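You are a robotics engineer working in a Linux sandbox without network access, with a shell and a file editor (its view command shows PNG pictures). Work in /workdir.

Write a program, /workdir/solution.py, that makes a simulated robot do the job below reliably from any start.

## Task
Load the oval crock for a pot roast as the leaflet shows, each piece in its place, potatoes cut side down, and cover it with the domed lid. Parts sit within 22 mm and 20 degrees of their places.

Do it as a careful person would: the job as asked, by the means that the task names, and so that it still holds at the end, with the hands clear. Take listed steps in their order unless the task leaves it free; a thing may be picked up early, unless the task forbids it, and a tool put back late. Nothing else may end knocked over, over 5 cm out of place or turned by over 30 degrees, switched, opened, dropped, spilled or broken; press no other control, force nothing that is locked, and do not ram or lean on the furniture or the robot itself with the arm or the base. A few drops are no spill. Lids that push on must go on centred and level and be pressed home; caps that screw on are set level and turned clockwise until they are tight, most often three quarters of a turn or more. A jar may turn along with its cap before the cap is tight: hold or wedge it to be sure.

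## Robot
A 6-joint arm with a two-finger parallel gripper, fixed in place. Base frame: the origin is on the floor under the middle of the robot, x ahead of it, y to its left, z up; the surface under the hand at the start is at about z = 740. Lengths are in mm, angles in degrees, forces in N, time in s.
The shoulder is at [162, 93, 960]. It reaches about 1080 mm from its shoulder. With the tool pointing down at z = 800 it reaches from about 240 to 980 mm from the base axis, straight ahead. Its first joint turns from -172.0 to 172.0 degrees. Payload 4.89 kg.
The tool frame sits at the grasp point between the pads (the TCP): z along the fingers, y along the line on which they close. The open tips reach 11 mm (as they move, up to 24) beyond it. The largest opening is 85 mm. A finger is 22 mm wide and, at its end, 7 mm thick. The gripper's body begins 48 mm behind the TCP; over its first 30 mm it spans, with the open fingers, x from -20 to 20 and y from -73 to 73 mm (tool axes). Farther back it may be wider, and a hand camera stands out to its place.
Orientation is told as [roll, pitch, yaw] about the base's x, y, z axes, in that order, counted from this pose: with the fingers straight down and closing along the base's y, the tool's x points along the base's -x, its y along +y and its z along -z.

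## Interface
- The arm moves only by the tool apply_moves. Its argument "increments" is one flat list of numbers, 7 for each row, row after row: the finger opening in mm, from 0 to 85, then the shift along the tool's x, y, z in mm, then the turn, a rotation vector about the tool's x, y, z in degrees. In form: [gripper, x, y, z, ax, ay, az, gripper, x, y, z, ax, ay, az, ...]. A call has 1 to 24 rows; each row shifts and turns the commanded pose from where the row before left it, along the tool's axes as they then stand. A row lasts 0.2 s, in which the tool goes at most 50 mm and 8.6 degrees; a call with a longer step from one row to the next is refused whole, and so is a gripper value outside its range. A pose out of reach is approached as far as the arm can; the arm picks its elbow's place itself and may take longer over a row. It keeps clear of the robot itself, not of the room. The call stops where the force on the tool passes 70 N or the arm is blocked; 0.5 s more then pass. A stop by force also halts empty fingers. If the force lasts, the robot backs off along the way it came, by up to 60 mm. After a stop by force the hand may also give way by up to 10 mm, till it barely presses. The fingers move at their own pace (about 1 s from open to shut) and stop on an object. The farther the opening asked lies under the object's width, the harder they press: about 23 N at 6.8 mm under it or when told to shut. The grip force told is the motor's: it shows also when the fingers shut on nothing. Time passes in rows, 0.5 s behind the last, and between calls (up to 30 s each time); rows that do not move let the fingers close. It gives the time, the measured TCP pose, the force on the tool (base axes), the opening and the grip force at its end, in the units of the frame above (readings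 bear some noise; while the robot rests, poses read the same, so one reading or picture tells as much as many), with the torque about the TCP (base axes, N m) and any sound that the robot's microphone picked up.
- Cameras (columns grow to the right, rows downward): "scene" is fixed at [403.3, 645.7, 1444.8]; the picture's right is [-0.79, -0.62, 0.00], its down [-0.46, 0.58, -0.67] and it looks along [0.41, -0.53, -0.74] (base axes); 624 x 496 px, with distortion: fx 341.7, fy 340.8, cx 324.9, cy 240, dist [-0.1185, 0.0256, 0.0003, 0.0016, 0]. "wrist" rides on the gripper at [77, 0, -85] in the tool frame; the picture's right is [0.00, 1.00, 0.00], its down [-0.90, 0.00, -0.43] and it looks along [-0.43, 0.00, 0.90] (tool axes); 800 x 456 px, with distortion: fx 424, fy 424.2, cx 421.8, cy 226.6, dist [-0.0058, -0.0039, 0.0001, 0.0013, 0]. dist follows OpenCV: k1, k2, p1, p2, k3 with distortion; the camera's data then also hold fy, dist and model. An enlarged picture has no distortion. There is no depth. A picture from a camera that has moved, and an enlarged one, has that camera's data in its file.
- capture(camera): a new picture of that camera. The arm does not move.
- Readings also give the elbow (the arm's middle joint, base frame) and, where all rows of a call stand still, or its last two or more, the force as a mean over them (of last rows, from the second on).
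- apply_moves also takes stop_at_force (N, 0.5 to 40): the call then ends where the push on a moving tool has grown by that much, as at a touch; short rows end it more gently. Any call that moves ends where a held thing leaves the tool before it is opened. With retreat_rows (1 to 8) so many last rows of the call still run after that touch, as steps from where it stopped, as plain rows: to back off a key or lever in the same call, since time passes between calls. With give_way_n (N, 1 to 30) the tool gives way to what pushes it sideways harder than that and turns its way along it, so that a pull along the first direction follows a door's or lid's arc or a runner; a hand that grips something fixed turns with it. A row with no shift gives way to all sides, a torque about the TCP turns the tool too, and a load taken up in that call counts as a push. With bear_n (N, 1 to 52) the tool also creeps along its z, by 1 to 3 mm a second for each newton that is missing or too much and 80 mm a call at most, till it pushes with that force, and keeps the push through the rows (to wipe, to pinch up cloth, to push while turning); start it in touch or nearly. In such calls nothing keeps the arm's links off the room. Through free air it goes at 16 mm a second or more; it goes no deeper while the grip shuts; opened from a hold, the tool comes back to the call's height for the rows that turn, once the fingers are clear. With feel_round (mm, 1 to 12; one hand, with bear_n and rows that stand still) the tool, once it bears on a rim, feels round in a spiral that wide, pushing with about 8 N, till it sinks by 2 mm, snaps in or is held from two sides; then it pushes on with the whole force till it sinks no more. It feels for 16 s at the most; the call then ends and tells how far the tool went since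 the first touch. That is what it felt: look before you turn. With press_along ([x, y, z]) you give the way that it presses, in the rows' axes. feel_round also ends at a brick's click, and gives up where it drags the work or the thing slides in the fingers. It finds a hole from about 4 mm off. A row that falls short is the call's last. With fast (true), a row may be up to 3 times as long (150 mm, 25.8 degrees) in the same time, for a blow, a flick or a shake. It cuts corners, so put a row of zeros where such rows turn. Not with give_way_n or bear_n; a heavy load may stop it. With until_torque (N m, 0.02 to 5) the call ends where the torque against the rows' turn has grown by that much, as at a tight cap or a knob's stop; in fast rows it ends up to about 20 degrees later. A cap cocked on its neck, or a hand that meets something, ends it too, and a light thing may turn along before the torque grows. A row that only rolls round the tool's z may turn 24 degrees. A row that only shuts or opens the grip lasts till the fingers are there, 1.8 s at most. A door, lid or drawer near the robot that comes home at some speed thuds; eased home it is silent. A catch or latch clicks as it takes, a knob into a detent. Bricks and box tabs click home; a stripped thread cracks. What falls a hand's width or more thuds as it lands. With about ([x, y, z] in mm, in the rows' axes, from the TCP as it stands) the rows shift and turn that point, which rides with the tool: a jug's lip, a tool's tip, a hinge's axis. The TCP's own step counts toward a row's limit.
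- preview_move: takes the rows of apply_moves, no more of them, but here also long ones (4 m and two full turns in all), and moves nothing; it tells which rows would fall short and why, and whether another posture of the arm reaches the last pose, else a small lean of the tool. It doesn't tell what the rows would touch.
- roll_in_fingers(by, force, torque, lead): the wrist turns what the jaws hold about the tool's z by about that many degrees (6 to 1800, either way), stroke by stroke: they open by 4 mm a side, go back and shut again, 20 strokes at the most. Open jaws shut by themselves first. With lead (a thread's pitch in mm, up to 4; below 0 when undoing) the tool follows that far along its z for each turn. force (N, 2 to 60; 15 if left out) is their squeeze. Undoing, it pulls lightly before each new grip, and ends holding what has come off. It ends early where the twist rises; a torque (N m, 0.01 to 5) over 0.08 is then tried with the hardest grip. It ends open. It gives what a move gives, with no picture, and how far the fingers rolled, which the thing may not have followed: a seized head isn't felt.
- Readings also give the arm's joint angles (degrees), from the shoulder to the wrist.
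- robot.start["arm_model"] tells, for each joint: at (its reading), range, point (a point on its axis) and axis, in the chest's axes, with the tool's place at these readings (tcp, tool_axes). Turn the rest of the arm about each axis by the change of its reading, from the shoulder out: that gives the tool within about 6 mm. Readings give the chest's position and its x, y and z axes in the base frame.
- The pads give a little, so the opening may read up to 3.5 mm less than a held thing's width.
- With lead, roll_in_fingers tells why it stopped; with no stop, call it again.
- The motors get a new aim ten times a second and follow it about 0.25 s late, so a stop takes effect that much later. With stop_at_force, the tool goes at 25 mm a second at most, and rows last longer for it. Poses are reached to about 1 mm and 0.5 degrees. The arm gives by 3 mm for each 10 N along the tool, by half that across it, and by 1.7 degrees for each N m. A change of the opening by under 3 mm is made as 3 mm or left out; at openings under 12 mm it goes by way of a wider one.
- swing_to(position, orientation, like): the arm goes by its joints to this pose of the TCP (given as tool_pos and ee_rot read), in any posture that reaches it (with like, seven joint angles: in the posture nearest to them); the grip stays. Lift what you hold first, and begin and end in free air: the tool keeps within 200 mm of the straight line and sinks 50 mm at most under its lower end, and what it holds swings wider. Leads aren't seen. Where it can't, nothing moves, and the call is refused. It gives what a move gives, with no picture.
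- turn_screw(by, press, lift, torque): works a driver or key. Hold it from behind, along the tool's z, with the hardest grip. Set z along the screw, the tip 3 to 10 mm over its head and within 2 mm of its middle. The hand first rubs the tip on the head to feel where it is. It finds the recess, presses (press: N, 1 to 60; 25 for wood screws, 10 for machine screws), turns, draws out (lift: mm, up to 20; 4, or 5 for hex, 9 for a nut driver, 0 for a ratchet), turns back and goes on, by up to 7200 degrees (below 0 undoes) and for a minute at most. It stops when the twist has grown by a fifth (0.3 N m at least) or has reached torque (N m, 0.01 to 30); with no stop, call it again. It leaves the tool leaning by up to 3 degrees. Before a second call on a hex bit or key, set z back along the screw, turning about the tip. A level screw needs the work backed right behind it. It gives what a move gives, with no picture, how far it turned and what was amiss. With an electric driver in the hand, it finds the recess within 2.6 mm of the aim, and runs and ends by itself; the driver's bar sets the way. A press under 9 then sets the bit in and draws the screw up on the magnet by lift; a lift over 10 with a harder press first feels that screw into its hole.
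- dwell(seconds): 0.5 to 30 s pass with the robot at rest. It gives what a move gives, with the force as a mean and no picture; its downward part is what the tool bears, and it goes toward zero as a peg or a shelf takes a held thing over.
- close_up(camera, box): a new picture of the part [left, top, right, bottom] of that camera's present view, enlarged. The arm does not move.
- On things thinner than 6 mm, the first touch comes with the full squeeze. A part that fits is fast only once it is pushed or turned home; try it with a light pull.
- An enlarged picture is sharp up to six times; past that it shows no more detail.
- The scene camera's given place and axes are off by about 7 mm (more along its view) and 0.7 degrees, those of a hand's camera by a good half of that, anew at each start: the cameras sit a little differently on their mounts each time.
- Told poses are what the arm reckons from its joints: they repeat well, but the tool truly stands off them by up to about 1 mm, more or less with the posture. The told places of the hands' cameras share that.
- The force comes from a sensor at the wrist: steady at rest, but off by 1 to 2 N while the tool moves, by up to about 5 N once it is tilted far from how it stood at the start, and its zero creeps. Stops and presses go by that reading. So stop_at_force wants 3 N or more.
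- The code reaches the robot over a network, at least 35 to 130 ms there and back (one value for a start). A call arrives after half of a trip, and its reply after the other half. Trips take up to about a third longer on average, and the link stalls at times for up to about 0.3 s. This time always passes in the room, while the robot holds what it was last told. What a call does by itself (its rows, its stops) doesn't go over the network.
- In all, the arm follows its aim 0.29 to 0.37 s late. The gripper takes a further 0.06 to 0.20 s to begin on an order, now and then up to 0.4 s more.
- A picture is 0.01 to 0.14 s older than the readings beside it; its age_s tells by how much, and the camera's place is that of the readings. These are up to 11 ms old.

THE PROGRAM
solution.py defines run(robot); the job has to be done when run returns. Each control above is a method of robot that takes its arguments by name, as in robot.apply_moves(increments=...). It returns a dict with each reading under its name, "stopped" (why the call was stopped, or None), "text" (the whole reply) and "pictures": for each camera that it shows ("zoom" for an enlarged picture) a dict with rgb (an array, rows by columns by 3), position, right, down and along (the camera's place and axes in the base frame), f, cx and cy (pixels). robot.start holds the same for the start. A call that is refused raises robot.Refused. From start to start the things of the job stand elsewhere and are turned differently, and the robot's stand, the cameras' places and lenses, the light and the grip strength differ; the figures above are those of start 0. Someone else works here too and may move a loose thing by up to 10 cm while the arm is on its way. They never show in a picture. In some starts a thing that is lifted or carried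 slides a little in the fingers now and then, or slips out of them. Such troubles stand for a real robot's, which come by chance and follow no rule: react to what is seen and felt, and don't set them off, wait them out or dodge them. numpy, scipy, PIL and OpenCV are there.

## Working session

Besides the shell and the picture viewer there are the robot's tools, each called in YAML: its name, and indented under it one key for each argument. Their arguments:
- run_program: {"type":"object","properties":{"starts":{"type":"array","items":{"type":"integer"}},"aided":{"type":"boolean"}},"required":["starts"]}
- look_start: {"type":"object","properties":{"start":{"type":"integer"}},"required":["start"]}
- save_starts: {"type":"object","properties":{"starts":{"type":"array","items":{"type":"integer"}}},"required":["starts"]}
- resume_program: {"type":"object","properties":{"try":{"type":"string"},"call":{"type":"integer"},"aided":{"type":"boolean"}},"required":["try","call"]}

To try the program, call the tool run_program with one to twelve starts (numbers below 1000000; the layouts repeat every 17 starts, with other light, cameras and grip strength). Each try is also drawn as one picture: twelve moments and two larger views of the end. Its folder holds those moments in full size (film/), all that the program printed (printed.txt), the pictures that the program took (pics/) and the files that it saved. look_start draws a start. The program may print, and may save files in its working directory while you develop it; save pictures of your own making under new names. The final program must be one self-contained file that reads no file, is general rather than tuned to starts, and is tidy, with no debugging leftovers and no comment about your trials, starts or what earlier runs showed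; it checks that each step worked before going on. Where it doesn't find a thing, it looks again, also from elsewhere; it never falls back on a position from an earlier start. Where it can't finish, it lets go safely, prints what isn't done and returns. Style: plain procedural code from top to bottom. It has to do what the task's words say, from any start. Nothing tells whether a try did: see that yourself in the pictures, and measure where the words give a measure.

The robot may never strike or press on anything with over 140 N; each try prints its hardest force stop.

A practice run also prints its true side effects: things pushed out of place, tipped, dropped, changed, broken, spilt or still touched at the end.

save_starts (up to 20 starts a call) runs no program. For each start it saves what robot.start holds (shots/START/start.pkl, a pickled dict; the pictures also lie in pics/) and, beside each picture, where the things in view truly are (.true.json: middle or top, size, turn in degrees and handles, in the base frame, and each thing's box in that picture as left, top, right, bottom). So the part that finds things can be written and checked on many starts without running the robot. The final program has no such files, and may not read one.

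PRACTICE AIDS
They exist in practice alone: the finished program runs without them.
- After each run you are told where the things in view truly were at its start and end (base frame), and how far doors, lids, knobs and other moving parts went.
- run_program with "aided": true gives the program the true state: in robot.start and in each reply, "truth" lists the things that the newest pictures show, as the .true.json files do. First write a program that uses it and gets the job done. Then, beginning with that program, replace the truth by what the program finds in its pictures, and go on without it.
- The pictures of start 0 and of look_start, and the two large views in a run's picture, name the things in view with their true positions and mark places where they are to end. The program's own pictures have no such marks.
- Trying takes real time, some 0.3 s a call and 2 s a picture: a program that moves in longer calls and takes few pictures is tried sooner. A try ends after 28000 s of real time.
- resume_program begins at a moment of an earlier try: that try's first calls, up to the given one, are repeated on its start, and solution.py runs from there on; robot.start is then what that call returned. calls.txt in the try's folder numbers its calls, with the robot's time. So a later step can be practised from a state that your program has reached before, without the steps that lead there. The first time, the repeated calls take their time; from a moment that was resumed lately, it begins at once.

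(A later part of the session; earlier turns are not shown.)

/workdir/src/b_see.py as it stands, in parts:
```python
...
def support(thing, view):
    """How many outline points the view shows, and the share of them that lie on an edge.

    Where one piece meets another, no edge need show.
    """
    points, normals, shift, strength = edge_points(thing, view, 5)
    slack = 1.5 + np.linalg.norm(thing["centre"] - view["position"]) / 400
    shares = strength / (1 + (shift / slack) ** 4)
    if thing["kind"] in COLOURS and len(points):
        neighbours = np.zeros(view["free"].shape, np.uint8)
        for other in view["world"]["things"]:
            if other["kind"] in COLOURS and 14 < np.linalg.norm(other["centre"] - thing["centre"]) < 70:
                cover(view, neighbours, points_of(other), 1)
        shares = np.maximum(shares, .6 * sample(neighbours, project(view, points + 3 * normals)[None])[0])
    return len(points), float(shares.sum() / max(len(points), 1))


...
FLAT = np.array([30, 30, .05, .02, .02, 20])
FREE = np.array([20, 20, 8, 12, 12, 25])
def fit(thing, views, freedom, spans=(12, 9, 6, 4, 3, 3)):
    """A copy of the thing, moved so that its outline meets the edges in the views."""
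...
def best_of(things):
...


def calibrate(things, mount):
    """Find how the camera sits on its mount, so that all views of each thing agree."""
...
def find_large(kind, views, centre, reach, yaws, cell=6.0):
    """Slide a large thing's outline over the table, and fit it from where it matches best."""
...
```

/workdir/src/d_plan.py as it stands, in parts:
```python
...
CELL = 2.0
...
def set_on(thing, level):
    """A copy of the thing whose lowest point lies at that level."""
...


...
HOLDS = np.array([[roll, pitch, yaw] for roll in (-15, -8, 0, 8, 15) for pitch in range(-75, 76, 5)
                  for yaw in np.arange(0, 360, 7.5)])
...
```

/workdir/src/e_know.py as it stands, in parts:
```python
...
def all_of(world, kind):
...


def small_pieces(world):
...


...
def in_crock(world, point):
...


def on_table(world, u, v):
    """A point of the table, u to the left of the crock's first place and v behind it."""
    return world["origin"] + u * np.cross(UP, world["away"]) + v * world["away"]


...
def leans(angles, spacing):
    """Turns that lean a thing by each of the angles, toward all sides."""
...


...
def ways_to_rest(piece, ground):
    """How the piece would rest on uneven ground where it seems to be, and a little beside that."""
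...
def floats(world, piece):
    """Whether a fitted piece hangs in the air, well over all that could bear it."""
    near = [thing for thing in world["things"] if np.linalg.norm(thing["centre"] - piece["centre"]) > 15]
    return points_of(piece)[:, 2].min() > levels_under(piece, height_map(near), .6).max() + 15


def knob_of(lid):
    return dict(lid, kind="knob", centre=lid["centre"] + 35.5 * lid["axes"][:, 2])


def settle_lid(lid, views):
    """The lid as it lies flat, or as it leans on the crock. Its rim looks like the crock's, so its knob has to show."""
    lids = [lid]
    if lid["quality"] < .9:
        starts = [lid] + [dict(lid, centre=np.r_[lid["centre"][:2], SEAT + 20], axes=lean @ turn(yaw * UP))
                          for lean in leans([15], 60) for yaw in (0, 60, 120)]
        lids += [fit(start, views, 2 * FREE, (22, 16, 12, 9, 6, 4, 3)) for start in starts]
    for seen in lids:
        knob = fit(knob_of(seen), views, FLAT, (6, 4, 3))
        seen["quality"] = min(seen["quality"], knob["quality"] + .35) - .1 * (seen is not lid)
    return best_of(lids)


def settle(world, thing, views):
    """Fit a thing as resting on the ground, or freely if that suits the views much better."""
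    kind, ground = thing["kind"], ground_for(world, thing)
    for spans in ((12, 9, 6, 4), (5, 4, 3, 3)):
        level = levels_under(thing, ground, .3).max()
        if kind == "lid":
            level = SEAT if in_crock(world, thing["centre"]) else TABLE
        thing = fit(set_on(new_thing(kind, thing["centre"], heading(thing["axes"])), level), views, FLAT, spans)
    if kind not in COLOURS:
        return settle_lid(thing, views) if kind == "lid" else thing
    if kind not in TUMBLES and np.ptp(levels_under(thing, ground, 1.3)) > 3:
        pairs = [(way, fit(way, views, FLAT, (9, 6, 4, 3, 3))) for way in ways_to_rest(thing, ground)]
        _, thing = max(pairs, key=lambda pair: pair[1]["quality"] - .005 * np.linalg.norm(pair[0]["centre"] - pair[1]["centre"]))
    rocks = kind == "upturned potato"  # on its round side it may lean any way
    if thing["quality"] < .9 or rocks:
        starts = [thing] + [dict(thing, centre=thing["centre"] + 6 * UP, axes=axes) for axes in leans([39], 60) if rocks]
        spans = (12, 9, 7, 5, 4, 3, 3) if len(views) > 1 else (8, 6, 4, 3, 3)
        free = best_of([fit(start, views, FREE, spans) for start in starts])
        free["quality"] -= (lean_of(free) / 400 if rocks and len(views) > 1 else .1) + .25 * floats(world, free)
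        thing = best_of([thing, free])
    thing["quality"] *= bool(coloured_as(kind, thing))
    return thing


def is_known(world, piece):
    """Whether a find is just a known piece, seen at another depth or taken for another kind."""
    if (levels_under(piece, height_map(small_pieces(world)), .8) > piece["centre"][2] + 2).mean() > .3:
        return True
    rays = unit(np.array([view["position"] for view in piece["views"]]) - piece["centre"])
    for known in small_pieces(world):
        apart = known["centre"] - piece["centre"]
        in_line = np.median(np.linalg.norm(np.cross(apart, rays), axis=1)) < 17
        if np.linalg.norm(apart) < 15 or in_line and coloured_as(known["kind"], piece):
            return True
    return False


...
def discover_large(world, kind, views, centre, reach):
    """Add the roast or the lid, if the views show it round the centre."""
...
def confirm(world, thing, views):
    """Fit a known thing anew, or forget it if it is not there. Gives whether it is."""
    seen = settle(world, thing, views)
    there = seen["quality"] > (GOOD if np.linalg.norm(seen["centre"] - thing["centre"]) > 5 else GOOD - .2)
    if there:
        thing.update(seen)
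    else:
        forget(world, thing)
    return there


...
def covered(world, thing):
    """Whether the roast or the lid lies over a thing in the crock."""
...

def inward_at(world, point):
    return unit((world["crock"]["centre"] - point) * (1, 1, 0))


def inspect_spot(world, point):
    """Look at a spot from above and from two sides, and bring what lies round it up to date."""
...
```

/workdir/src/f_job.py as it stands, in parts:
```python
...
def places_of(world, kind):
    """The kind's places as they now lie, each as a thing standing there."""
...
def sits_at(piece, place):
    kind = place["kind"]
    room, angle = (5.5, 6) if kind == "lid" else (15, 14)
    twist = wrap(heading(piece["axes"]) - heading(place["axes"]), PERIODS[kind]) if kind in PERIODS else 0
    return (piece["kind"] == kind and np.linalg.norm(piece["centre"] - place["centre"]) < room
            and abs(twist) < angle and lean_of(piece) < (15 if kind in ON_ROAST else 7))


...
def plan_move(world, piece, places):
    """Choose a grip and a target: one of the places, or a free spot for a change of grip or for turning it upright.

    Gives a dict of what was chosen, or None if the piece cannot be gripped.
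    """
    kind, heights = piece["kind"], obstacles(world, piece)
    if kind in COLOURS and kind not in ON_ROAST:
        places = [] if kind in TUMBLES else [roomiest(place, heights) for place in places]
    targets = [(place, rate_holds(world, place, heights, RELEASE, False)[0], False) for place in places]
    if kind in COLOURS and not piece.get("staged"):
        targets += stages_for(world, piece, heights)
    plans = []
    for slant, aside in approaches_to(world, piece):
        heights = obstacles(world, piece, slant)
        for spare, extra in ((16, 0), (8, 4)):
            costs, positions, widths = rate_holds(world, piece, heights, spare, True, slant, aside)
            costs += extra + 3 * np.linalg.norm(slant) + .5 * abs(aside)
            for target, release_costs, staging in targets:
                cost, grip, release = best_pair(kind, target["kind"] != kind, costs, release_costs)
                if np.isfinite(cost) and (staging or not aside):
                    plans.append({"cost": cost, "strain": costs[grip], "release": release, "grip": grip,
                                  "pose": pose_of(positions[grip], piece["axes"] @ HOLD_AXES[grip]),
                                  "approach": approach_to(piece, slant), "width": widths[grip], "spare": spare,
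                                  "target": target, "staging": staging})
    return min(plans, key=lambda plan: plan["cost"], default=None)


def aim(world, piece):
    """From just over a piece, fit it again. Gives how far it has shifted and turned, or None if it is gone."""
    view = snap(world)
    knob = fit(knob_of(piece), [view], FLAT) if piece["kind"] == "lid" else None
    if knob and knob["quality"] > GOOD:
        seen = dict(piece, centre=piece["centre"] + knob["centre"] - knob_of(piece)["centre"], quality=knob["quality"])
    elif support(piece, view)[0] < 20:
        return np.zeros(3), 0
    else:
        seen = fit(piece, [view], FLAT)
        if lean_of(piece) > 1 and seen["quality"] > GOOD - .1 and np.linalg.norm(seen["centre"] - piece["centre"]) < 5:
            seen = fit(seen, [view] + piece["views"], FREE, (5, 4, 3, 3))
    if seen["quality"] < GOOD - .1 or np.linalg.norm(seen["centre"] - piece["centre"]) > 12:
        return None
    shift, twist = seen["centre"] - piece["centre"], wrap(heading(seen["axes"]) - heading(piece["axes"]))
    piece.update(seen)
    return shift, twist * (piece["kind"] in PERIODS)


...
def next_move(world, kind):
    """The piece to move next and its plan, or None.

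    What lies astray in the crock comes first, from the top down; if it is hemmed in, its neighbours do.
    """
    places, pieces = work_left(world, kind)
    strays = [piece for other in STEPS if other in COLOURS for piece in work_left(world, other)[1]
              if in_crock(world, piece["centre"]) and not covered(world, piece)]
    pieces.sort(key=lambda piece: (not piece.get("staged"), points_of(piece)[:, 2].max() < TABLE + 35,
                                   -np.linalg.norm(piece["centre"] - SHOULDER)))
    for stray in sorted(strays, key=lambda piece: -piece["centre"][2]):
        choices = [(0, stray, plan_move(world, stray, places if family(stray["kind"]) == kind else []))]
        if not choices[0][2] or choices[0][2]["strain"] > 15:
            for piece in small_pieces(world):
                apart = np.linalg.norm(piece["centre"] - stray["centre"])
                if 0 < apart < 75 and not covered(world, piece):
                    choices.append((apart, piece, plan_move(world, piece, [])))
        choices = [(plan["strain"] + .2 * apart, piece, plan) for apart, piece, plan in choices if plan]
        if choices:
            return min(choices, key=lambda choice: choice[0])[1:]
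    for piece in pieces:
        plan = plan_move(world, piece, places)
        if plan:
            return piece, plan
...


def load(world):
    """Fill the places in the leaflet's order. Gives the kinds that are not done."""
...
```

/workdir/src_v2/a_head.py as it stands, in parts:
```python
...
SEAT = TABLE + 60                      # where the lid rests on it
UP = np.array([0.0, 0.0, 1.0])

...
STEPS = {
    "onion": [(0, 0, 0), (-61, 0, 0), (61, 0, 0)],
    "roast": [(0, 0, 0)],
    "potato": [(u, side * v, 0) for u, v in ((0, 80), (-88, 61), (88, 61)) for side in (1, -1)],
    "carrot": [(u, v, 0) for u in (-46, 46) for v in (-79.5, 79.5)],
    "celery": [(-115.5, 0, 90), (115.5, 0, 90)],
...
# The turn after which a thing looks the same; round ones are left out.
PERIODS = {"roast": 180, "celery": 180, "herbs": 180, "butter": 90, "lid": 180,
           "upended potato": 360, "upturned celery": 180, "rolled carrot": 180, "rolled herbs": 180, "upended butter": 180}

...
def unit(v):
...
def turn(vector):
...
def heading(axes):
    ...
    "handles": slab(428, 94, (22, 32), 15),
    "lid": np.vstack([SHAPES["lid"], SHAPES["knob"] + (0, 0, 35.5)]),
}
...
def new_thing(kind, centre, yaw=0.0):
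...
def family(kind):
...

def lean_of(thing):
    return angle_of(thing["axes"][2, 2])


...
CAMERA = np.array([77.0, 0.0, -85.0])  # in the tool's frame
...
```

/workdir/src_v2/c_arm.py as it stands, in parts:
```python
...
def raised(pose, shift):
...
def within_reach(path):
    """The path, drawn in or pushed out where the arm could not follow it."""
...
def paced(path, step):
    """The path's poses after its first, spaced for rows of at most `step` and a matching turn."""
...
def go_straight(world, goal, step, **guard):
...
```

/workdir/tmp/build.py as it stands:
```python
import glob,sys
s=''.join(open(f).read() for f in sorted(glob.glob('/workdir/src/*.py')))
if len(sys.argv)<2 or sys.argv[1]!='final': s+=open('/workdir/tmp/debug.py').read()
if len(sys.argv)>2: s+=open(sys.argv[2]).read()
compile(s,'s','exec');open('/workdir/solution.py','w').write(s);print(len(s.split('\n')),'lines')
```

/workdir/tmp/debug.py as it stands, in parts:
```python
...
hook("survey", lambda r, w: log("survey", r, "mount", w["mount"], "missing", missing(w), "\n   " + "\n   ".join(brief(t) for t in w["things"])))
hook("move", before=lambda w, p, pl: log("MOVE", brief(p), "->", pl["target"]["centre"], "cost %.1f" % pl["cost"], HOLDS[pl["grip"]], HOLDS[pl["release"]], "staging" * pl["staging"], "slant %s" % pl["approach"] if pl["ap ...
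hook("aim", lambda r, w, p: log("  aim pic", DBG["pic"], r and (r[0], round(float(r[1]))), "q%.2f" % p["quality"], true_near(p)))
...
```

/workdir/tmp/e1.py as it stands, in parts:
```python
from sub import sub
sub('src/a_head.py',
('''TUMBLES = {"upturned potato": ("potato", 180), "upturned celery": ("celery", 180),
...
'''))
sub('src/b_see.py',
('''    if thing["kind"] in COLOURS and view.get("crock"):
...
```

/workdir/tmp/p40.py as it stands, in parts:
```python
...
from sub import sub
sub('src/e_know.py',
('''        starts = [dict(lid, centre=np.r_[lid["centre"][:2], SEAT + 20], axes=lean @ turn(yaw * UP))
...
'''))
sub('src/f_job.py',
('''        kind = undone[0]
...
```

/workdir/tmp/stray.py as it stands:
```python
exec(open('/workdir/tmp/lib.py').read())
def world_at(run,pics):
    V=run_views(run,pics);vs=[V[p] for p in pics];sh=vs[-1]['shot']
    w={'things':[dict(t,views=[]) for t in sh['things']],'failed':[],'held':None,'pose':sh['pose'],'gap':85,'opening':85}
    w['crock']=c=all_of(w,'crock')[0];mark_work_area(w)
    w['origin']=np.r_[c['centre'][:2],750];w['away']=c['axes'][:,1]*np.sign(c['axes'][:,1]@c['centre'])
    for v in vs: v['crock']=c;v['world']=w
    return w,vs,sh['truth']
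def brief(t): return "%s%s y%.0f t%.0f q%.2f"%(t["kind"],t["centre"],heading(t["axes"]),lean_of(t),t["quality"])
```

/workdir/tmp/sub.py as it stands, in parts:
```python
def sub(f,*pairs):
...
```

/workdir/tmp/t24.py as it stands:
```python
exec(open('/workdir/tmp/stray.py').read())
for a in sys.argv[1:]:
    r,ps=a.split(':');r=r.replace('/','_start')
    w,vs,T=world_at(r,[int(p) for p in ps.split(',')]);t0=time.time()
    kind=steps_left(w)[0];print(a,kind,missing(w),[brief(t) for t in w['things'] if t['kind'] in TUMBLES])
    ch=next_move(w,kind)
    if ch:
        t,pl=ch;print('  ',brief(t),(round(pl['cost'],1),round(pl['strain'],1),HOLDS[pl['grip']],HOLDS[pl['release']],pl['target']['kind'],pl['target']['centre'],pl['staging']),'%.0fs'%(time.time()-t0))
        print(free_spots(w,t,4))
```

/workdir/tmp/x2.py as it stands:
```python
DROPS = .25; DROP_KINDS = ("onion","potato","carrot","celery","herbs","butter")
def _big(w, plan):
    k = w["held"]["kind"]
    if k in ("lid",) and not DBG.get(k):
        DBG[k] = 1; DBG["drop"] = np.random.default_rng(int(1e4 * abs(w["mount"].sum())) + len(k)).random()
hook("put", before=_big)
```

```bash
cd /workdir && cat > tmp/t29.py <<'EOF'
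exec(open('/workdir/tmp/stray.py').read())
def leaning(w,vs):
    crock=w['crock']
    res=[]
    for z in (SEAT+62,SEAT+84):
        knob=find_large('knob',vs,np.r_[crock['centre'][:2],z],280,[0],3.)
        out=(knob['centre']-crock['centre'])*(1,1,0)
        fits=[]
        for lean in (5,17):
          for yaw in range(0,180,30):
            axes=turn(lean*np.cross(UP,unit(out)))@turn(yaw*UP)
            s=dict(new_thing('lid',knob['centre']-35.5*axes[:,2]),axes=axes)
            f=fit(s,vs,2*FREE,(22,16,12,9,6,4,3));k=fit(knob_of(f),vs,FLAT,(6,4,3))['quality']
            f['quality']=min(f['quality'],k+.35);fits.append(f)
        print('   knob',brief(knob),'->',brief(best_of(fits)),sum(f['quality']>.6 for f in fits))
for r,a in (('035_start0',107),('036_start13',153),('036_start27',87),('036_start4',100),('036_start8',171),('037_start8',73),('037_start27',61)):
  for pics in ([a,a+1,a+2],[a+3,a+4,a+5]):
    w,vs,T=world_at(r,pics);w['things']=[t for t in w['things'] if t['kind']!='lid'];t0=time.time()
    print(r,pics,[(x['centre'],x['yaw']+90,x['tilt']) for x in T if 'lid' in x['name']], brief(w['crock']))
    leaning(w,vs);t1=time.time()
    discover_large(w,'lid',vs,w['crock']['centre'],240);print('   old',[brief(t) for t in all_of(w,'lid')],'%.1f %.1f'%(t1-t0,time.time()-t1))
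EOF
python3 tmp/t29.py
```

```text
035_start0 [107, 108, 109] [([741.0, 559.0, 822.0], -32.0, 16)] crock[777.1 311.8 776.2] y87 t0 q0.97
   knob knob[740.  566.4 862. ] y-1 t0 q0.74 -> lid[740.9 558.4 823.7] y-30 t16 q1.00 8
   knob knob[910.7 264.4 884. ] y0 t0 q0.30 -> lid[909.4 292.8 855. ] y140 t25 q0.37 0
   old ['lid[740.9 558.3 823.7] y-30 t16 q0.90'] 0.7 1.5
035_start0 [110, 111, 112] [([741.0, 559.0, 822.0], -32.0, 16)] crock[777.  311.6 776.2] y86 t0 q0.93
   knob knob[738.5 559.8 862. ] y2 t0 q0.72 -> lid[740.2 559.2 828.8] y150 t16 q0.88 9
   knob knob[737.1 544.2 884. ] y7 t0 q0.41 -> lid[740.3 558.8 830.4] y-29 t16 q0.89 5
   old [] 0.7 1.6
036_start13 [153, 154, 155] [([792.0, 569.0, 830.0], -47.0, 18)] crock[822.9 398.9 776.2] y92 t0 q0.85
   knob knob[790.  578.6 862. ] y2 t0 q0.69 -> lid[792.  570.  832.1] y135 t19 q0.86 5
   knob knob[790.9 564.4 884. ] y2 t0 q0.37 -> lid[792.  570.  832.1] y135 t19 q0.86 5
   old ['lid[792.  569.7 831.6] y-45 t19 q0.76'] 0.7 1.6
036_start13 [156, 157, 158] [([793.0, 568.0, 830.0], -46.0, 18)] crock[822.9 398.9 776.2] y92 t0 q0.85
   knob knob[789.9 578.7 862. ] y-6 t0 q0.45 -> lid[793.2 564.1 830.4] y-42 t16 q0.83 4
   knob knob[730.2 502.6 884. ] y-11 t0 q0.46 -> lid[721.9 501.8 838.9] y96 t18 q0.24 0
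   old ['lid[793.2 564.1 830.4] y138 t16 q0.73'] 0.7 1.6
036_start27 [87, 88, 89] [([816.0, 414.0, 850.0], -84.0, 4)] crock[818.6 395.8 776.2] y93 t0 q0.91
   knob knob[820.2 412.3 862. ] y-4 t0 q0.36 -> lid[816.7 413.5 850.5] y96 t3 q0.96 1
   knob knob[817.4 411.  884. ] y-4 t0 q0.75 -> lid[812.5 412.9 856.7] y102 t5 q0.66 1
   old ['lid[816.7 413.5 850.6] y96 t3 q0.86'] 0.7 1.5
036_start27 [90, 91, 92] [([816.0, 414.0, 850.0], -84.0, 4)] crock[818.7 395.8 776.2] y93 t0 q0.89
   knob knob[820.2 412.3 862. ] y-3 t0 q0.36 -> lid[816.9 413.6 850.6] y96 t3 q0.96 1
   knob knob[817.4 410.9 884. ] y-4 t0 q0.76 -> lid[812.5 413.2 856.5] y102 t5 q0.68 1
   old ['lid[816.9 413.6 850.6] y96 t3 q0.87'] 0.7 1.6
036_start4 [100, 101, 102] [([696.0, 571.0, 826.0], -40.0, 17)] crock[742.3 358.6 776.2] y89 t0 q0.92
   knob knob[693.7 575.9 862. ] y3 t0 q0.76 -> lid[695.2 571.7 829.7] y-39 t18 q0.85 7
   knob knob[693.1 558.4 884. ] y6 t0 q0.45 -> lid[695.2 571.6 829.9] y-39 t18 q0.85 5
   old [] 0.7 1.5
036_start4 [103, 104, 105] [([696.0, 571.0, 826.0], -40.0, 17)] crock[742.1 358.9 776.2] y89 t0 q0.91
   knob knob[693.6 576.2 862. ] y4 t0 q0.75 -> lid[695.5 572.1 828.5] y140 t18 q0.87 7
   knob knob[692.9 559.  884. ] y6 t0 q0.44 -> lid[695.4 571.8 828.9] y141 t17 q0.87 5
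   old [] 0.7 1.6
036_start8 [171, 172, 173] [([565.0, 172.0, 831.0], -48.0, 18)] crock[590.    4.9 776.3] y91 t0 q0.82
   knob knob[ 739.1 -134.6  862. ] y3 t0 q0.43 -> lid[ 736.  -114.5  828.2] y167 t18 q0.17 0
   knob knob[565.5 152.3 884. ] y2 t0 q0.33 -> lid[574.  157.4 859.8] y112 t10 q0.20 0
   old [] 0.7 1.6
036_start8 [174, 175, 176] [([565.0, 172.0, 831.0], -48.0, 18)] crock[590.2   5.  776.3] y91 t0 q0.82
   knob knob[736.3 136.5 862. ] y-3 t0 q0.39 -> lid[737.9 118.5 851.1] y114 t7 q0.16 0
   knob knob[ 578.5 -141.2  884. ] y-3 t0 q0.31 -> lid[ 556.1 -128.1  849.3] y170 t22 q0.21 0
   old [] 0.7 1.7
037_start8 [73, 74, 75] [([564.0, 156.0, 834.0], -58.0, 19)] crock[590.1   5.  776.2] y91 t0 q0.82
   knob knob[561.6 168.2 862. ] y1 t0 q0.58 -> lid[564.3 157.3 836. ] y122 t20 q0.78 4
   knob knob[561.4 151.6 884. ] y2 t0 q0.30 -> lid[564.2 157.2 836. ] y123 t20 q0.78 7
   old [] 0.7 1.6
037_start8 [76, 77, 78] [([564.0, 157.0, 834.0], -58.0, 19)] crock[590.4   4.7 776.2] y91 t0 q0.83
   knob knob[560.9 169.1 862. ] y5 t0 q0.57 -> lid[562.9 157.2 834.3] y124 t20 q0.91 3
   knob knob[564.  155.2 884. ] y-0 t0 q0.40 -> lid[562.9 157.2 834.4] y124 t20 q0.91 6
   old [] 0.7 1.6
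037_start27 [61, 62, 63] [([814.0, 421.0, 850.0], -82.0, 5)] crock[818.6 396.1 776.2] y93 t0 q0.91
   knob knob[817.3 416.3 862. ] y-0 t0 q0.36 -> lid[819.9 425.5 835.9] y86 t2 q0.58 0
   knob knob[815.2 417.3 884. ] y-4 t0 q0.76 -> lid[813.8 416.8 851.7] y73 t2 q0.56 0
   old ['lid[814.5 420.8 850.9] y98 t4 q0.87'] 0.7 1.6
037_start27 [64, 65, 66] [([814.0, 421.0, 850.0], -82.0, 5)] crock[818.5 395.8 776.2] y93 t0 q0.89
   knob knob[819.5 418.6 862. ] y-1 t0 q0.36 -> lid[812.  411.7 836. ] y85 t7 q0.56 0
   knob knob[815.1 417.8 884. ] y-1 t0 q0.79 -> lid[811.  414.4 849.4] y71 t1 q0.56 0
   old ['lid[815.5 420.4 850.8] y98 t5 q0.88'] 0.7 1.6
```

```bash
cd /workdir && cat > tmp/p41.py <<'EOF'
import sys; sys.path.insert(0,'/workdir/tmp')
from sub import sub
sub('src/e_know.py',
(('def settle_lid(lid, views):','    for seen in lids:'),
'''def settle_lid(world, lid, views):
    """The lid as it lies flat, or as it leans on the crock. Its rim looks like the crock's, so its knob has to show."""
    lids = [lid]
    if lid["quality"] < .9:
        knob = find_large("knob", views, np.r_[lid["centre"][:2], SEAT + 66], 220, [0], 3.0)
        tips = [turn(lean * np.cross(inward_at(world, knob["centre"]), UP)) @ turn(yaw * UP)
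                for lean in (8, 17) for yaw in range(0, 180, 30)]
        starts = [lid] + [dict(lid, centre=knob["centre"] - KNOB * axes[:, 2], axes=axes) for axes in tips]
        lids += [fit(start, views, 2 * FREE, (22, 16, 12, 9, 6, 4, 3)) for start in starts]
'''),
('settle_lid(thing, views) if','settle_lid(world, thing, views) if'),
('lid["centre"] + 35.5 * lid["axes"][:, 2]','lid["centre"] + KNOB * lid["axes"][:, 2]'),
('''def inward_at(world, point):
    return unit((world["crock"]["centre"] - point) * (1, 1, 0))


''',''),
('''def on_table(world, u, v):''','''def inward_at(world, point):
    return unit((world["crock"]["centre"] - point) * (1, 1, 0))


def on_table(world, u, v):'''))
sub('src/a_head.py',
('SHAPES["knob"] + (0, 0, 35.5)','SHAPES["knob"] + KNOB * UP'),
('''UP = np.array''','''KNOB = 35.5                            # from the lid's middle up to its knob's
UP = np.array'''))
EOF
cat tmp/sub.py; python3 tmp/p41.py; grep -n -A22 "^def settle_lid" src/e_know.py
```

```text
def sub(f,*pairs):
    f='/workdir/'+f;s=open(f).read()
    for a,b in pairs:
        if isinstance(a,tuple):
            i=s.index(a[0]);j=s.index(a[1],i) if a[1] else len(s);s=s[:i]+b+s[j:]
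        else:
            assert a in s,(f,a)
            s=s.replace(a,b)
    open(f,'w').write(s)
77:def settle_lid(world, lid, views):
78-    """The lid as it lies flat, or as it leans on the crock. Its rim looks like the crock's, so its knob has to show."""
79-    lids = [lid]
80-    if lid["quality"] < .9:
81-        knob = find_large("knob", views, np.r_[lid["centre"][:2], SEAT + 66], 220, [0], 3.0)
82-        tips = [turn(lean * np.cross(inward_at(world, knob["centre"]), UP)) @ turn(yaw * UP)
83-                for lean in (8, 17) for yaw in range(0, 180, 30)]
84-        starts = [lid] + [dict(lid, centre=knob["centre"] - KNOB * axes[:, 2], axes=axes) for axes in tips]
85-        lids += [fit(start, views, 2 * FREE, (22, 16, 12, 9, 6, 4, 3)) for start in starts]
86-    for seen in lids:
87-        knob = fit(knob_of(seen), views, FLAT, (6, 4, 3))
88-        seen["quality"] = min(seen["quality"], knob["quality"] + .35) - .1 * (seen is not lid)
89-    return best_of(lids)
90-
91-
92-def settle(world, thing, views):
93-    """Fit a thing as resting on the ground, or freely if that suits the views much better."""
94-    kind, ground = thing["kind"], ground_for(world, thing)
95-    for spans in ((12, 9, 6, 4), (5, 4, 3, 3)):
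96-        level = levels_under(thing, ground, .3).max()
97-        if kind == "lid":
98-            level = SEAT if in_crock(world, thing["centre"]) else TABLE
99-        thing = fit(set_on(new_thing(kind, thing["centre"], heading(thing["axes"])), level), views, FLAT, spans)
```

```bash
cd /workdir && python3 tmp/build.py && cat > tmp/t30.py <<'EOF'
exec(open('/workdir/tmp/stray.py').read())
import glob,pickle,os
for r,a in (('035_start0',107),('036_start13',153),('036_start27',87),('036_start4',100),('036_start8',171),('037_start8',73),('037_start27',61)):
  for pics in ([a,a+1,a+2],):
    w,vs,T=world_at(r,pics);w['things']=[t for t in w['things'] if t['kind']!='lid'];t0=time.time()
    discover_large(w,'lid',vs,w['crock']['centre'],240);print(r,[(x['centre'],x['yaw']+90,x['tilt']) for x in T if 'lid' in x['name']],[brief(t) for t in all_of(w,'lid')],'%.1f'%(time.time()-t0))
for d in sorted(glob.glob('/workdir/runs/0[23]*_start*')):
    r=os.path.basename(d)
    try: S=pickle.load(open(glob.glob(d+'/**/shots.pkl',recursive=True)[0],'rb'))
    except Exception as e: continue
    s=S[-1]
    L=[t for t in s['things'] if t['kind']=='lid' and t['centre'][2]>820]
    if not L: continue
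    try: w,vs,T=world_at(r,[s['pic']])
    except Exception as e: print(r,'--',e);continue
    l=all_of(w,'lid')[0];f=fit(set_on(new_thing('lid',l['centre'],heading(l['axes'])),SEAT),vs,FLAT);b=settle(w,l,vs)
    print(r,'flat q%.2f'%f['quality'],brief(b),(b['centre']-places_of(w,'lid')[0]['centre']),sits_at(b,places_of(w,'lid')[0]))
EOF
python3 tmp/t30.py
```

```text
1630 lines
035_start0 [([741.0, 559.0, 822.0], -32.0, 16)] ['lid[740.9 558.4 823.7] y-30 t16 q0.90'] 1.3
036_start13 [([792.0, 569.0, 830.0], -47.0, 18)] ['lid[792. 570. 832.] y-45 t19 q0.76'] 1.3
036_start27 [([816.0, 414.0, 850.0], -84.0, 4)] ['lid[816.7 413.5 850.6] y96 t3 q0.86'] 1.3
036_start4 [([696.0, 571.0, 826.0], -40.0, 17)] [] 1.3
036_start8 [([565.0, 172.0, 831.0], -48.0, 18)] [] 1.3
037_start8 [([564.0, 156.0, 834.0], -58.0, 19)] ['lid[564.3 157.2 836. ] y122 t20 q0.68'] 1.3
037_start27 [([814.0, 421.0, 850.0], -82.0, 5)] ['lid[814.5 420.8 850.9] y98 t4 q0.87'] 1.3
023_start10 flat q1.00 lid[819.2 396.5 843.5] y-87 t0 q1.00 [ 1.  -0.2  0. ] True
023_start11 flat q1.00 lid[843.2 332.7 843.5] y-89 t0 q1.00 [ 0.4  0.1 -0. ] True
023_start13 flat q1.00 lid[824.2 397.3 843.5] y-87 t0 q1.00 [ 1.5 -1.6 -0. ] True
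023_start15 flat q1.00 lid[846.9 330.3 843.5] y89 t0 q1.00 [ 0.1 -0.1  0. ] True
023_start16 flat q1.00 lid[ 904.7 -130.   843.5] y42 t0 q1.00 [0.7 1.2 0. ] True
023_start8 flat q1.00 lid[590.2   3.5 843.5] y92 t0 q1.00 [-0.1 -1.6 -0. ] True
023_start9 flat q1.00 lid[713.1 366.5 843.5] y-90 t0 q0.81 [ 0.  -0.6  0. ] True
028_start17 flat q1.00 lid[776.4 312.2 843.5] y-93 t0 q0.78 [-0.8  0.1  0. ] True
028_start18 flat q0.99 lid[832.8 390.4 843.5] y-93 t0 q0.99 [0.1 0.7 0. ] True
028_start20 flat q1.00 lid[846.9 362.2 843.5] y-91 t0 q1.00 [-0.8 -0.3  0. ] True
028_start21 flat q1.00 lid[744.9 359.6 843.5] y89 t0 q0.98 [ 1.7  0.6 -0. ] True
028_start24 flat q1.00 lid[887.8 307.  843.5] y-87 t0 q1.00 [-0.5  1.3  0. ] True
028_start25 flat q1.00 lid[591.6   8.9 843.5] y-89 t0 q1.00 [ 0.4  2.3 -0. ] True
031_start1 flat q1.00 lid[830.2 392.8 843.5] y-90 t0 q1.00 [-0.3  1.5  0. ] True
031_start16 flat q1.00 lid[ 904.6 -129.5  843.5] y43 t0 q1.00 [0.2 0.8 0. ] True
031_start4 flat q1.00 lid[743.2 358.  843.5] y-91 t0 q0.83 [ 1.  -0.4  0. ] True
032_start26 flat q1.00 lid[712.8 367.  843.5] y-90 t0 q0.93 [-0.1 -0.2  0. ] True
032_start29 flat q1.00 lid[775.3 347.3 843.5] y90 t0 q1.00 [-1.1 -0.   0. ] True
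032_start31 flat q1.00 lid[820.2 242.5 843.5] y-90 t0 q1.00 [ 0.4 -0.2  0. ] True
035_start31 flat q1.00 lid[819.3 243.6 843.5] y-91 t0 q1.00 [-0.7  0.9  0. ] True
036_start0 flat q1.00 lid[777.6 313.3 843.5] y-89 t0 q0.85 [0.4 1.5 0. ] True
036_start13 flat q1.00 lid[825.1 397.8 843.5] y-89 t0 q1.00 [ 2.3 -1.1 -0. ] True
036_start27 flat q0.70 lid[813.2 409.9 846.9] y100 t7 q0.88 [-5.5 13.8  3.4] False
036_start4 flat q1.00 lid[743.8 359.3 843.5] y-92 t0 q0.81 [1.8 0.7 0. ] True
037_start1 flat q1.00 lid[831.  391.8 843.5] y-90 t0 q1.00 [0.4 0.9 0. ] True
037_start13 flat q1.00 lid[824.  397.8 843.5] y92 t0 q1.00 [ 1.3 -1.2 -0. ] True
037_start8 flat q0.42 lid[572.7 204.7 784.3] y122 t4 q0.20 [-17.8 199.6 -59.2] False
```

```bash
cd /workdir && cat > tmp/p42.py <<'EOF'
import sys; sys.path.insert(0,'/workdir/tmp')
from sub import sub
sub('src/e_know.py',('SEAT + 66], 220,','SEAT + 66], 280,'))
sub('src/f_job.py',('"release": release, "grip": grip,','"release": release,'))
sub('tmp/debug.py',('HOLDS[pl["grip"]], ','pl["pose"][3:], '))
EOF
python3 tmp/p42.py; python3 tmp/build.py; python3 tmp/t30.py | head -7; python3 tmp/build.py final; awk 'length>120{print FILENAME": "FNR": "length}' solution.py; python3 -m pyflakes solution.py 2>&1 | head; python3 - <<'EOF'
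import re,ast
s=open('/workdir/solution.py').read()
t=ast.parse(s)
names=[n.name for n in t.body if isinstance(n,ast.FunctionDef)]+[x.id for n in t.body if isinstance(n,ast.Assign) for tt in n.targets for x in ast.walk(tt) if isinstance(x,ast.Name)]
print([n for n in names if len(re.findall(r'\b'+n+r'\b',s))<2])
EOF
```

```text
1630 lines
035_start0 [([741.0, 559.0, 822.0], -32.0, 16)] ['lid[740.9 558.4 823.7] y-30 t16 q0.90'] 1.3
036_start13 [([792.0, 569.0, 830.0], -47.0, 18)] ['lid[792. 570. 832.] y-45 t19 q0.76'] 1.2
036_start27 [([816.0, 414.0, 850.0], -84.0, 4)] ['lid[816.7 413.5 850.6] y96 t3 q0.86'] 1.2
036_start4 [([696.0, 571.0, 826.0], -40.0, 17)] ['lid[695.2 571.7 829.7] y-39 t18 q0.75'] 1.3
036_start8 [([565.0, 172.0, 831.0], -48.0, 18)] [] 1.2
037_start8 [([564.0, 156.0, 834.0], -58.0, 19)] ['lid[564.3 157.2 836. ] y122 t20 q0.68'] 1.3
037_start27 [([814.0, 421.0, 850.0], -82.0, 5)] ['lid[814.5 420.8 850.9] y98 t4 q0.87'] 1.3
1539 lines
solution.py: 39: 123
solution.py: 204: 122
solution.py: 670: 125
solution.py: 774: 121
solution.py: 1019: 129
solution.py: 1022: 121
solution.py: 1163: 125
solution.py: 1193: 122
solution.py: 1225: 122
solution.py: 1236: 122
solution.py: 1422: 121
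python3.13: No module named pyflakes
[]
```

```bash
cd /workdir && awk 'length>120{print FILENAME":"FNR": "$0}' src/*.py
```

```text
src/a_head.py:39:            "upended potato": 360, "upturned celery": 180, "rolled carrot": 180, "rolled herbs": 180, "upended butter": 180}
src/a_head.py:204:     np.array([[x, y, z] for x in (-17, 0, 17) for y in (-17, 0, 17) for z in (2, -30)]) @ turn([0, -25.5, 0]).T + CAMERA])
src/d_plan.py:72:     world["outside"] = CELL * (cv2.distanceTransform(1 - area, cv2.DIST_L2, 5) - cv2.distanceTransform(area, cv2.DIST_L2, 5))
src/d_plan.py:176:     costs = (.04 * np.abs(HOLDS[:, 1]) + (.6 if gripping else .1) * np.abs(HOLDS[:, 0]) + .7 * (lifts + gripping * skews)
src/e_know.py:104:         _, thing = max(pairs, key=lambda pair: pair[1]["quality"] - .005 * np.linalg.norm(pair[0]["centre"] - pair[1]["centre"]))
src/e_know.py:107:         starts = [thing] + [dict(thing, centre=thing["centre"] + 6 * UP, axes=axes) for axes in leans([39], 60) if rocks]
src/e_know.py:248:     calibrate([thing for thing in world["things"] if len(thing["views"]) > 1 and thing["kind"] != "leaflet"], world["mount"])
src/e_know.py:278:     contents = [thing for thing in world["things"] if family(thing["kind"]) in STEPS and in_crock(world, thing["centre"])]
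src/e_know.py:310:             again = find_large(thing["kind"], views, thing["centre"], 130, heading(thing["axes"]) + np.arange(-40, 41, 5))
src/e_know.py:321:     """Look for a missing thing in the crock, all over the table and under the crock's rim. Gives whether it turned up."""
src/f_job.py:171:     steps = np.vstack([paced(within_reach(np.linspace(np.r_[pose[:2], start[2], pose[3:]], raised(pose, 7 * UP), 8)), 5),
```

```bash
cd /workdir && cat > tmp/p43.py <<'EOF'
import sys; sys.path.insert(0,'/workdir/tmp')
from sub import sub
sub('src/a_head.py',
('''"lid": 180,
           "upended potato": 360, "upturned celery": 180,''','''"lid": 180, "upended potato": 360,
           "upturned celery": 180,'''),
('''    np.array([[x, y, z] for x in (-17, 0, 17) for y in (-17, 0, 17) for z in (2, -30)]) @ turn([0, -25.5, 0]).T + CAMERA])''',
'''    CAMERA + [[x, y, z] for x in (-17, 0, 17) for y in (-17, 0, 17) for z in (2, -30)] @ turn([0, -25.5, 0]).T])'''))
sub('src/d_plan.py',
('''    world["outside"] = CELL * (cv2.distanceTransform(1 - area, cv2.DIST_L2, 5) - cv2.distanceTransform(area, cv2.DIST_L2, 5))''',
'''    outside, within = (cv2.distanceTransform(mask, cv2.DIST_L2, 5) for mask in (1 - area, area))
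    world["outside"] = CELL * (outside - within)'''),
('''np.abs(HOLDS[:, 0]) + .7 * (lifts + gripping * skews)
             + np.array''','''np.abs(HOLDS[:, 0])
             + .7 * (lifts + gripping * skews) + np.array'''))
sub('src/e_know.py',
('''        pairs = [(way, fit(way, views, FLAT, (9, 6, 4, 3, 3))) for way in ways_to_rest(thing, ground)]
        _, thing = max(pairs, key=lambda pair: pair[1]["quality"] - .005 * np.linalg.norm(pair[0]["centre"] - pair[1]["centre"]))
''','''        ways = ways_to_rest(thing, ground)
        fits = [fit(way, views, FLAT, (9, 6, 4, 3, 3)) for way in ways]
        thing = fits[np.argmax([seen["quality"] - .005 * apart(way, seen) for way, seen in zip(ways, fits)])]
'''),
('''        starts = [thing] + [dict(thing, centre=thing["centre"] + 6 * UP, axes=axes) for axes in leans([39], 60) if rocks]
''','''        starts = [thing] + rocks * [dict(thing, centre=thing["centre"] + 6 * UP, axes=axes) for axes in leans([39], 60)]
'''),
('''    calibrate([thing for thing in world["things"] if len(thing["views"]) > 1 and thing["kind"] != "leaflet"], world["mount"])
''','''    marks = [thing for thing in world["things"] if len(thing["views"]) > 1 and thing["kind"] != "leaflet"]
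    calibrate(marks, world["mount"])
'''),
('''    contents = [thing for thing in world["things"] if family(thing["kind"]) in STEPS and in_crock(world, thing["centre"])]
''','''    contents = [thing for kind in STEPS for thing in all_of(world, kind) if in_crock(world, thing["centre"])]
'''),
('''            again = find_large(thing["kind"], views, thing["centre"], 130, heading(thing["axes"]) + np.arange(-40, 41, 5))
''','''            yaws = heading(thing["axes"]) + np.arange(-40, 41, 5)
            again = find_large(thing["kind"], views, thing["centre"], 130, yaws)
'''),
('''Look for a missing thing in the crock, all over the table and under the crock's rim. Gives whether it turned up.''',
'''Look for a missing thing in the crock, all over the table and under the crock's rim. Gives whether it shows.'''),
('''np.linalg.norm(thing["centre"] - piece["centre"]) > 15]''','''apart(thing, piece) > 15]'''),
('''        apart = known["centre"] - piece["centre"]
        in_line = np.median(np.linalg.norm(np.cross(apart, rays), axis=1)) < 17
        if np.linalg.norm(apart) < 15 or''','''        in_line = np.median(np.linalg.norm(np.cross(known["centre"] - piece["centre"], rays), axis=1)) < 17
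        if apart(known, piece) < 15 or'''),
('''np.linalg.norm(seen["centre"] - thing["centre"])''','''apart(seen, thing)'''))
sub('src/f_job.py',
('''    steps = np.vstack([paced(within_reach(np.linspace(np.r_[pose[:2], start[2], pose[3:]], raised(pose, 7 * UP), 8)), 5),
                       paced(np.array([raised(pose, 7 * UP), raised(pose, -beyond * UP)]), 1.3)])
    if not go_straight(world, np.r_[pose[:2], start[2], pose[3:]], 15):
''','''    over, near = np.r_[pose[:2], start[2], pose[3:]], raised(pose, 7 * UP)
    steps = np.vstack([paced(within_reach(np.linspace(over, near, 8)), 5),
                       paced(np.array([near, raised(pose, -beyond * UP)]), 1.3)])
    if not go_straight(world, over, 15):
'''),
('''np.linalg.norm(piece["centre"] - place["centre"])''','''apart(piece, place)'''),
('''np.linalg.norm(seen["centre"] - piece["centre"])''','''apart(seen, piece)'''),
('''            for piece in small_pieces(world):
                apart = np.linalg.norm(piece["centre"] - stray["centre"])
                if 0 < apart < 75 and not covered(world, piece):
                    choices.append((apart, piece, plan_move(world, piece, [])))
        choices = [(plan["strain"] + .2 * apart, piece, plan) for apart, piece, plan in choices if plan]
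        if choices:
            return min(choices, key=lambda choice: choice[0])[1:]
''','''            choices += [(piece, plan_move(world, piece, [])) for piece in small_pieces(world)
                        if 0 < apart(piece, stray) < 75 and not covered(world, piece)]
        choices = [(piece, plan) for piece, plan in choices if plan]
        if choices:
            return choices[np.argmin([plan["strain"] + .2 * apart(piece, stray) for piece, plan in choices])]
'''),
('''        choices = [(0, stray, plan_move(world, stray, places if family(stray["kind"]) == kind else []))]
        if not choices[0][2] or choices[0][2]["strain"] > 15:
''','''        plan = plan_move(world, stray, places if family(stray["kind"]) == kind else [])
        choices = [(stray, plan)]
        if not plan or plan["strain"] > 15:
'''))
sub('src/b_see.py',('''np.linalg.norm(other["centre"] - thing["centre"])''','''apart(other, thing)'''))
sub('src/a_head.py',('''def lean_of(thing):''','''def apart(thing, other):
    return np.linalg.norm(thing["centre"] - other["centre"])


def lean_of(thing):'''))
EOF
cp -r src src_pre; python3 tmp/p43.py; grep -n "apart" src/*.py; awk 'length>120{print FILENAME":"FNR": "$0}' src/*.py; python3 tmp/build.py; python3 tmp/t30.py | head -9; python3 tmp/t24.py 036/13:70 | tail
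```

```text
src/a_head.py:153:def apart(thing, other):
src/b_see.py:145:            if other["kind"] in COLOURS and 14 < apart(other, thing) < 70:
src/d_plan.py:218:    """Flat, open spots within easy reach and well apart, where a piece can be set down and gripped anew."""
src/e_know.py:69:    near = [thing for thing in world["things"] if apart(thing, piece) > 15]
src/e_know.py:105:        thing = fits[np.argmax([seen["quality"] - .005 * apart(way, seen) for way, seen in zip(ways, fits)])]
src/e_know.py:124:        if apart(known, piece) < 15 or in_line and coloured_as(known["kind"], piece):
src/e_know.py:167:    there = seen["quality"] > (GOOD if apart(seen, thing) > 5 else GOOD - .2)
src/e_know.py:263:    return seen["quality"] > GOOD and apart(seen, thing) < 8 and lean_of(seen) < 10
src/f_job.py:22:    return (piece["kind"] == kind and apart(piece, place) < room
src/f_job.py:91:        if lean_of(piece) > 1 and seen["quality"] > GOOD - .1 and apart(seen, piece) < 5:
src/f_job.py:93:    if seen["quality"] < GOOD - .1 or apart(seen, piece) > 12:
src/f_job.py:244:                        if 0 < apart(piece, stray) < 75 and not covered(world, piece)]
src/f_job.py:247:            return choices[np.argmin([plan["strain"] + .2 * apart(piece, stray) for piece, plan in choices])]
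1637 lines
035_start0 [([741.0, 559.0, 822.0], -32.0, 16)] ['lid[740.9 558.4 823.7] y-30 t16 q0.90'] 1.3
036_start13 [([792.0, 569.0, 830.0], -47.0, 18)] ['lid[792. 570. 832.] y-45 t19 q0.76'] 1.3
036_start27 [([816.0, 414.0, 850.0], -84.0, 4)] ['lid[816.7 413.5 850.6] y96 t3 q0.86'] 1.3
036_start4 [([696.0, 571.0, 826.0], -40.0, 17)] ['lid[695.2 571.7 829.7] y-39 t18 q0.75'] 1.3
036_start8 [([565.0, 172.0, 831.0], -48.0, 18)] [] 1.3
037_start8 [([564.0, 156.0, 834.0], -58.0, 19)] ['lid[564.3 157.2 836. ] y122 t20 q0.68'] 1.2
037_start27 [([814.0, 421.0, 850.0], -82.0, 5)] ['lid[814.5 420.8 850.9] y98 t4 q0.87'] 1.2
023_start10 flat q1.00 lid[819.2 396.5 843.5] y-87 t0 q1.00 [ 1.  -0.2  0. ] True
023_start11 flat q1.00 lid[843.2 332.7 843.5] y-89 t0 q1.00 [ 0.4  0.1 -0. ] True
036/13:70 celery [] []Traceback (most recent call last):
  File "/workdir/tmp/t24.py", line 8, in <module>
    t,pl=ch;print('  ',brief(t),(round(pl['cost'],1),round(pl['strain'],1),HOLDS[pl['grip']],HOLDS[pl['release']],pl['target']['kind'],pl['target']['centre'],pl['staging']),'%.0fs'%(time.time()-t0))
                                                                                 ~~^^^^^^^^
KeyError: 'grip'
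```

```bash
cd /workdir && sed -i "s/HOLDS\[pl\['grip'\]\]/pl['pose'][3:]/" tmp/t24.py && python3 tmp/t24.py 036/13:70 | tail -3; sed 's/^DROPS = .25.*/DROPS = 0/' tmp/x2.py > tmp/x3.py; tail -8 tmp/x3.py; python3 tmp/build.py dev tmp/x3.py
```

```text
036/13:70 celery [] []
   celery[734.7 420.6 766.3] y163 t30 q0.80 (np.float64(20.1), np.float64(4.7), array([ -1.3,  -5. , -16.5]), array([  0., -35.,   0.]), 'celery', array([684., 220., 748.]), True) 1s
[array([684., 220., 740.]), array([734.,  86., 750.]), array([620.,  48., 750.]), array([588., 424., 750.])]
DROPS = 0
def _big(w, plan):
    k = w["held"]["kind"]
    if k in ("lid",) and not DBG.get(k):
        DBG[k] = 1; DBG["drop"] = np.random.default_rng(int(1e4 * abs(w["mount"].sum())) + len(k)).random()
hook("put", before=_big)
1643 lines
```

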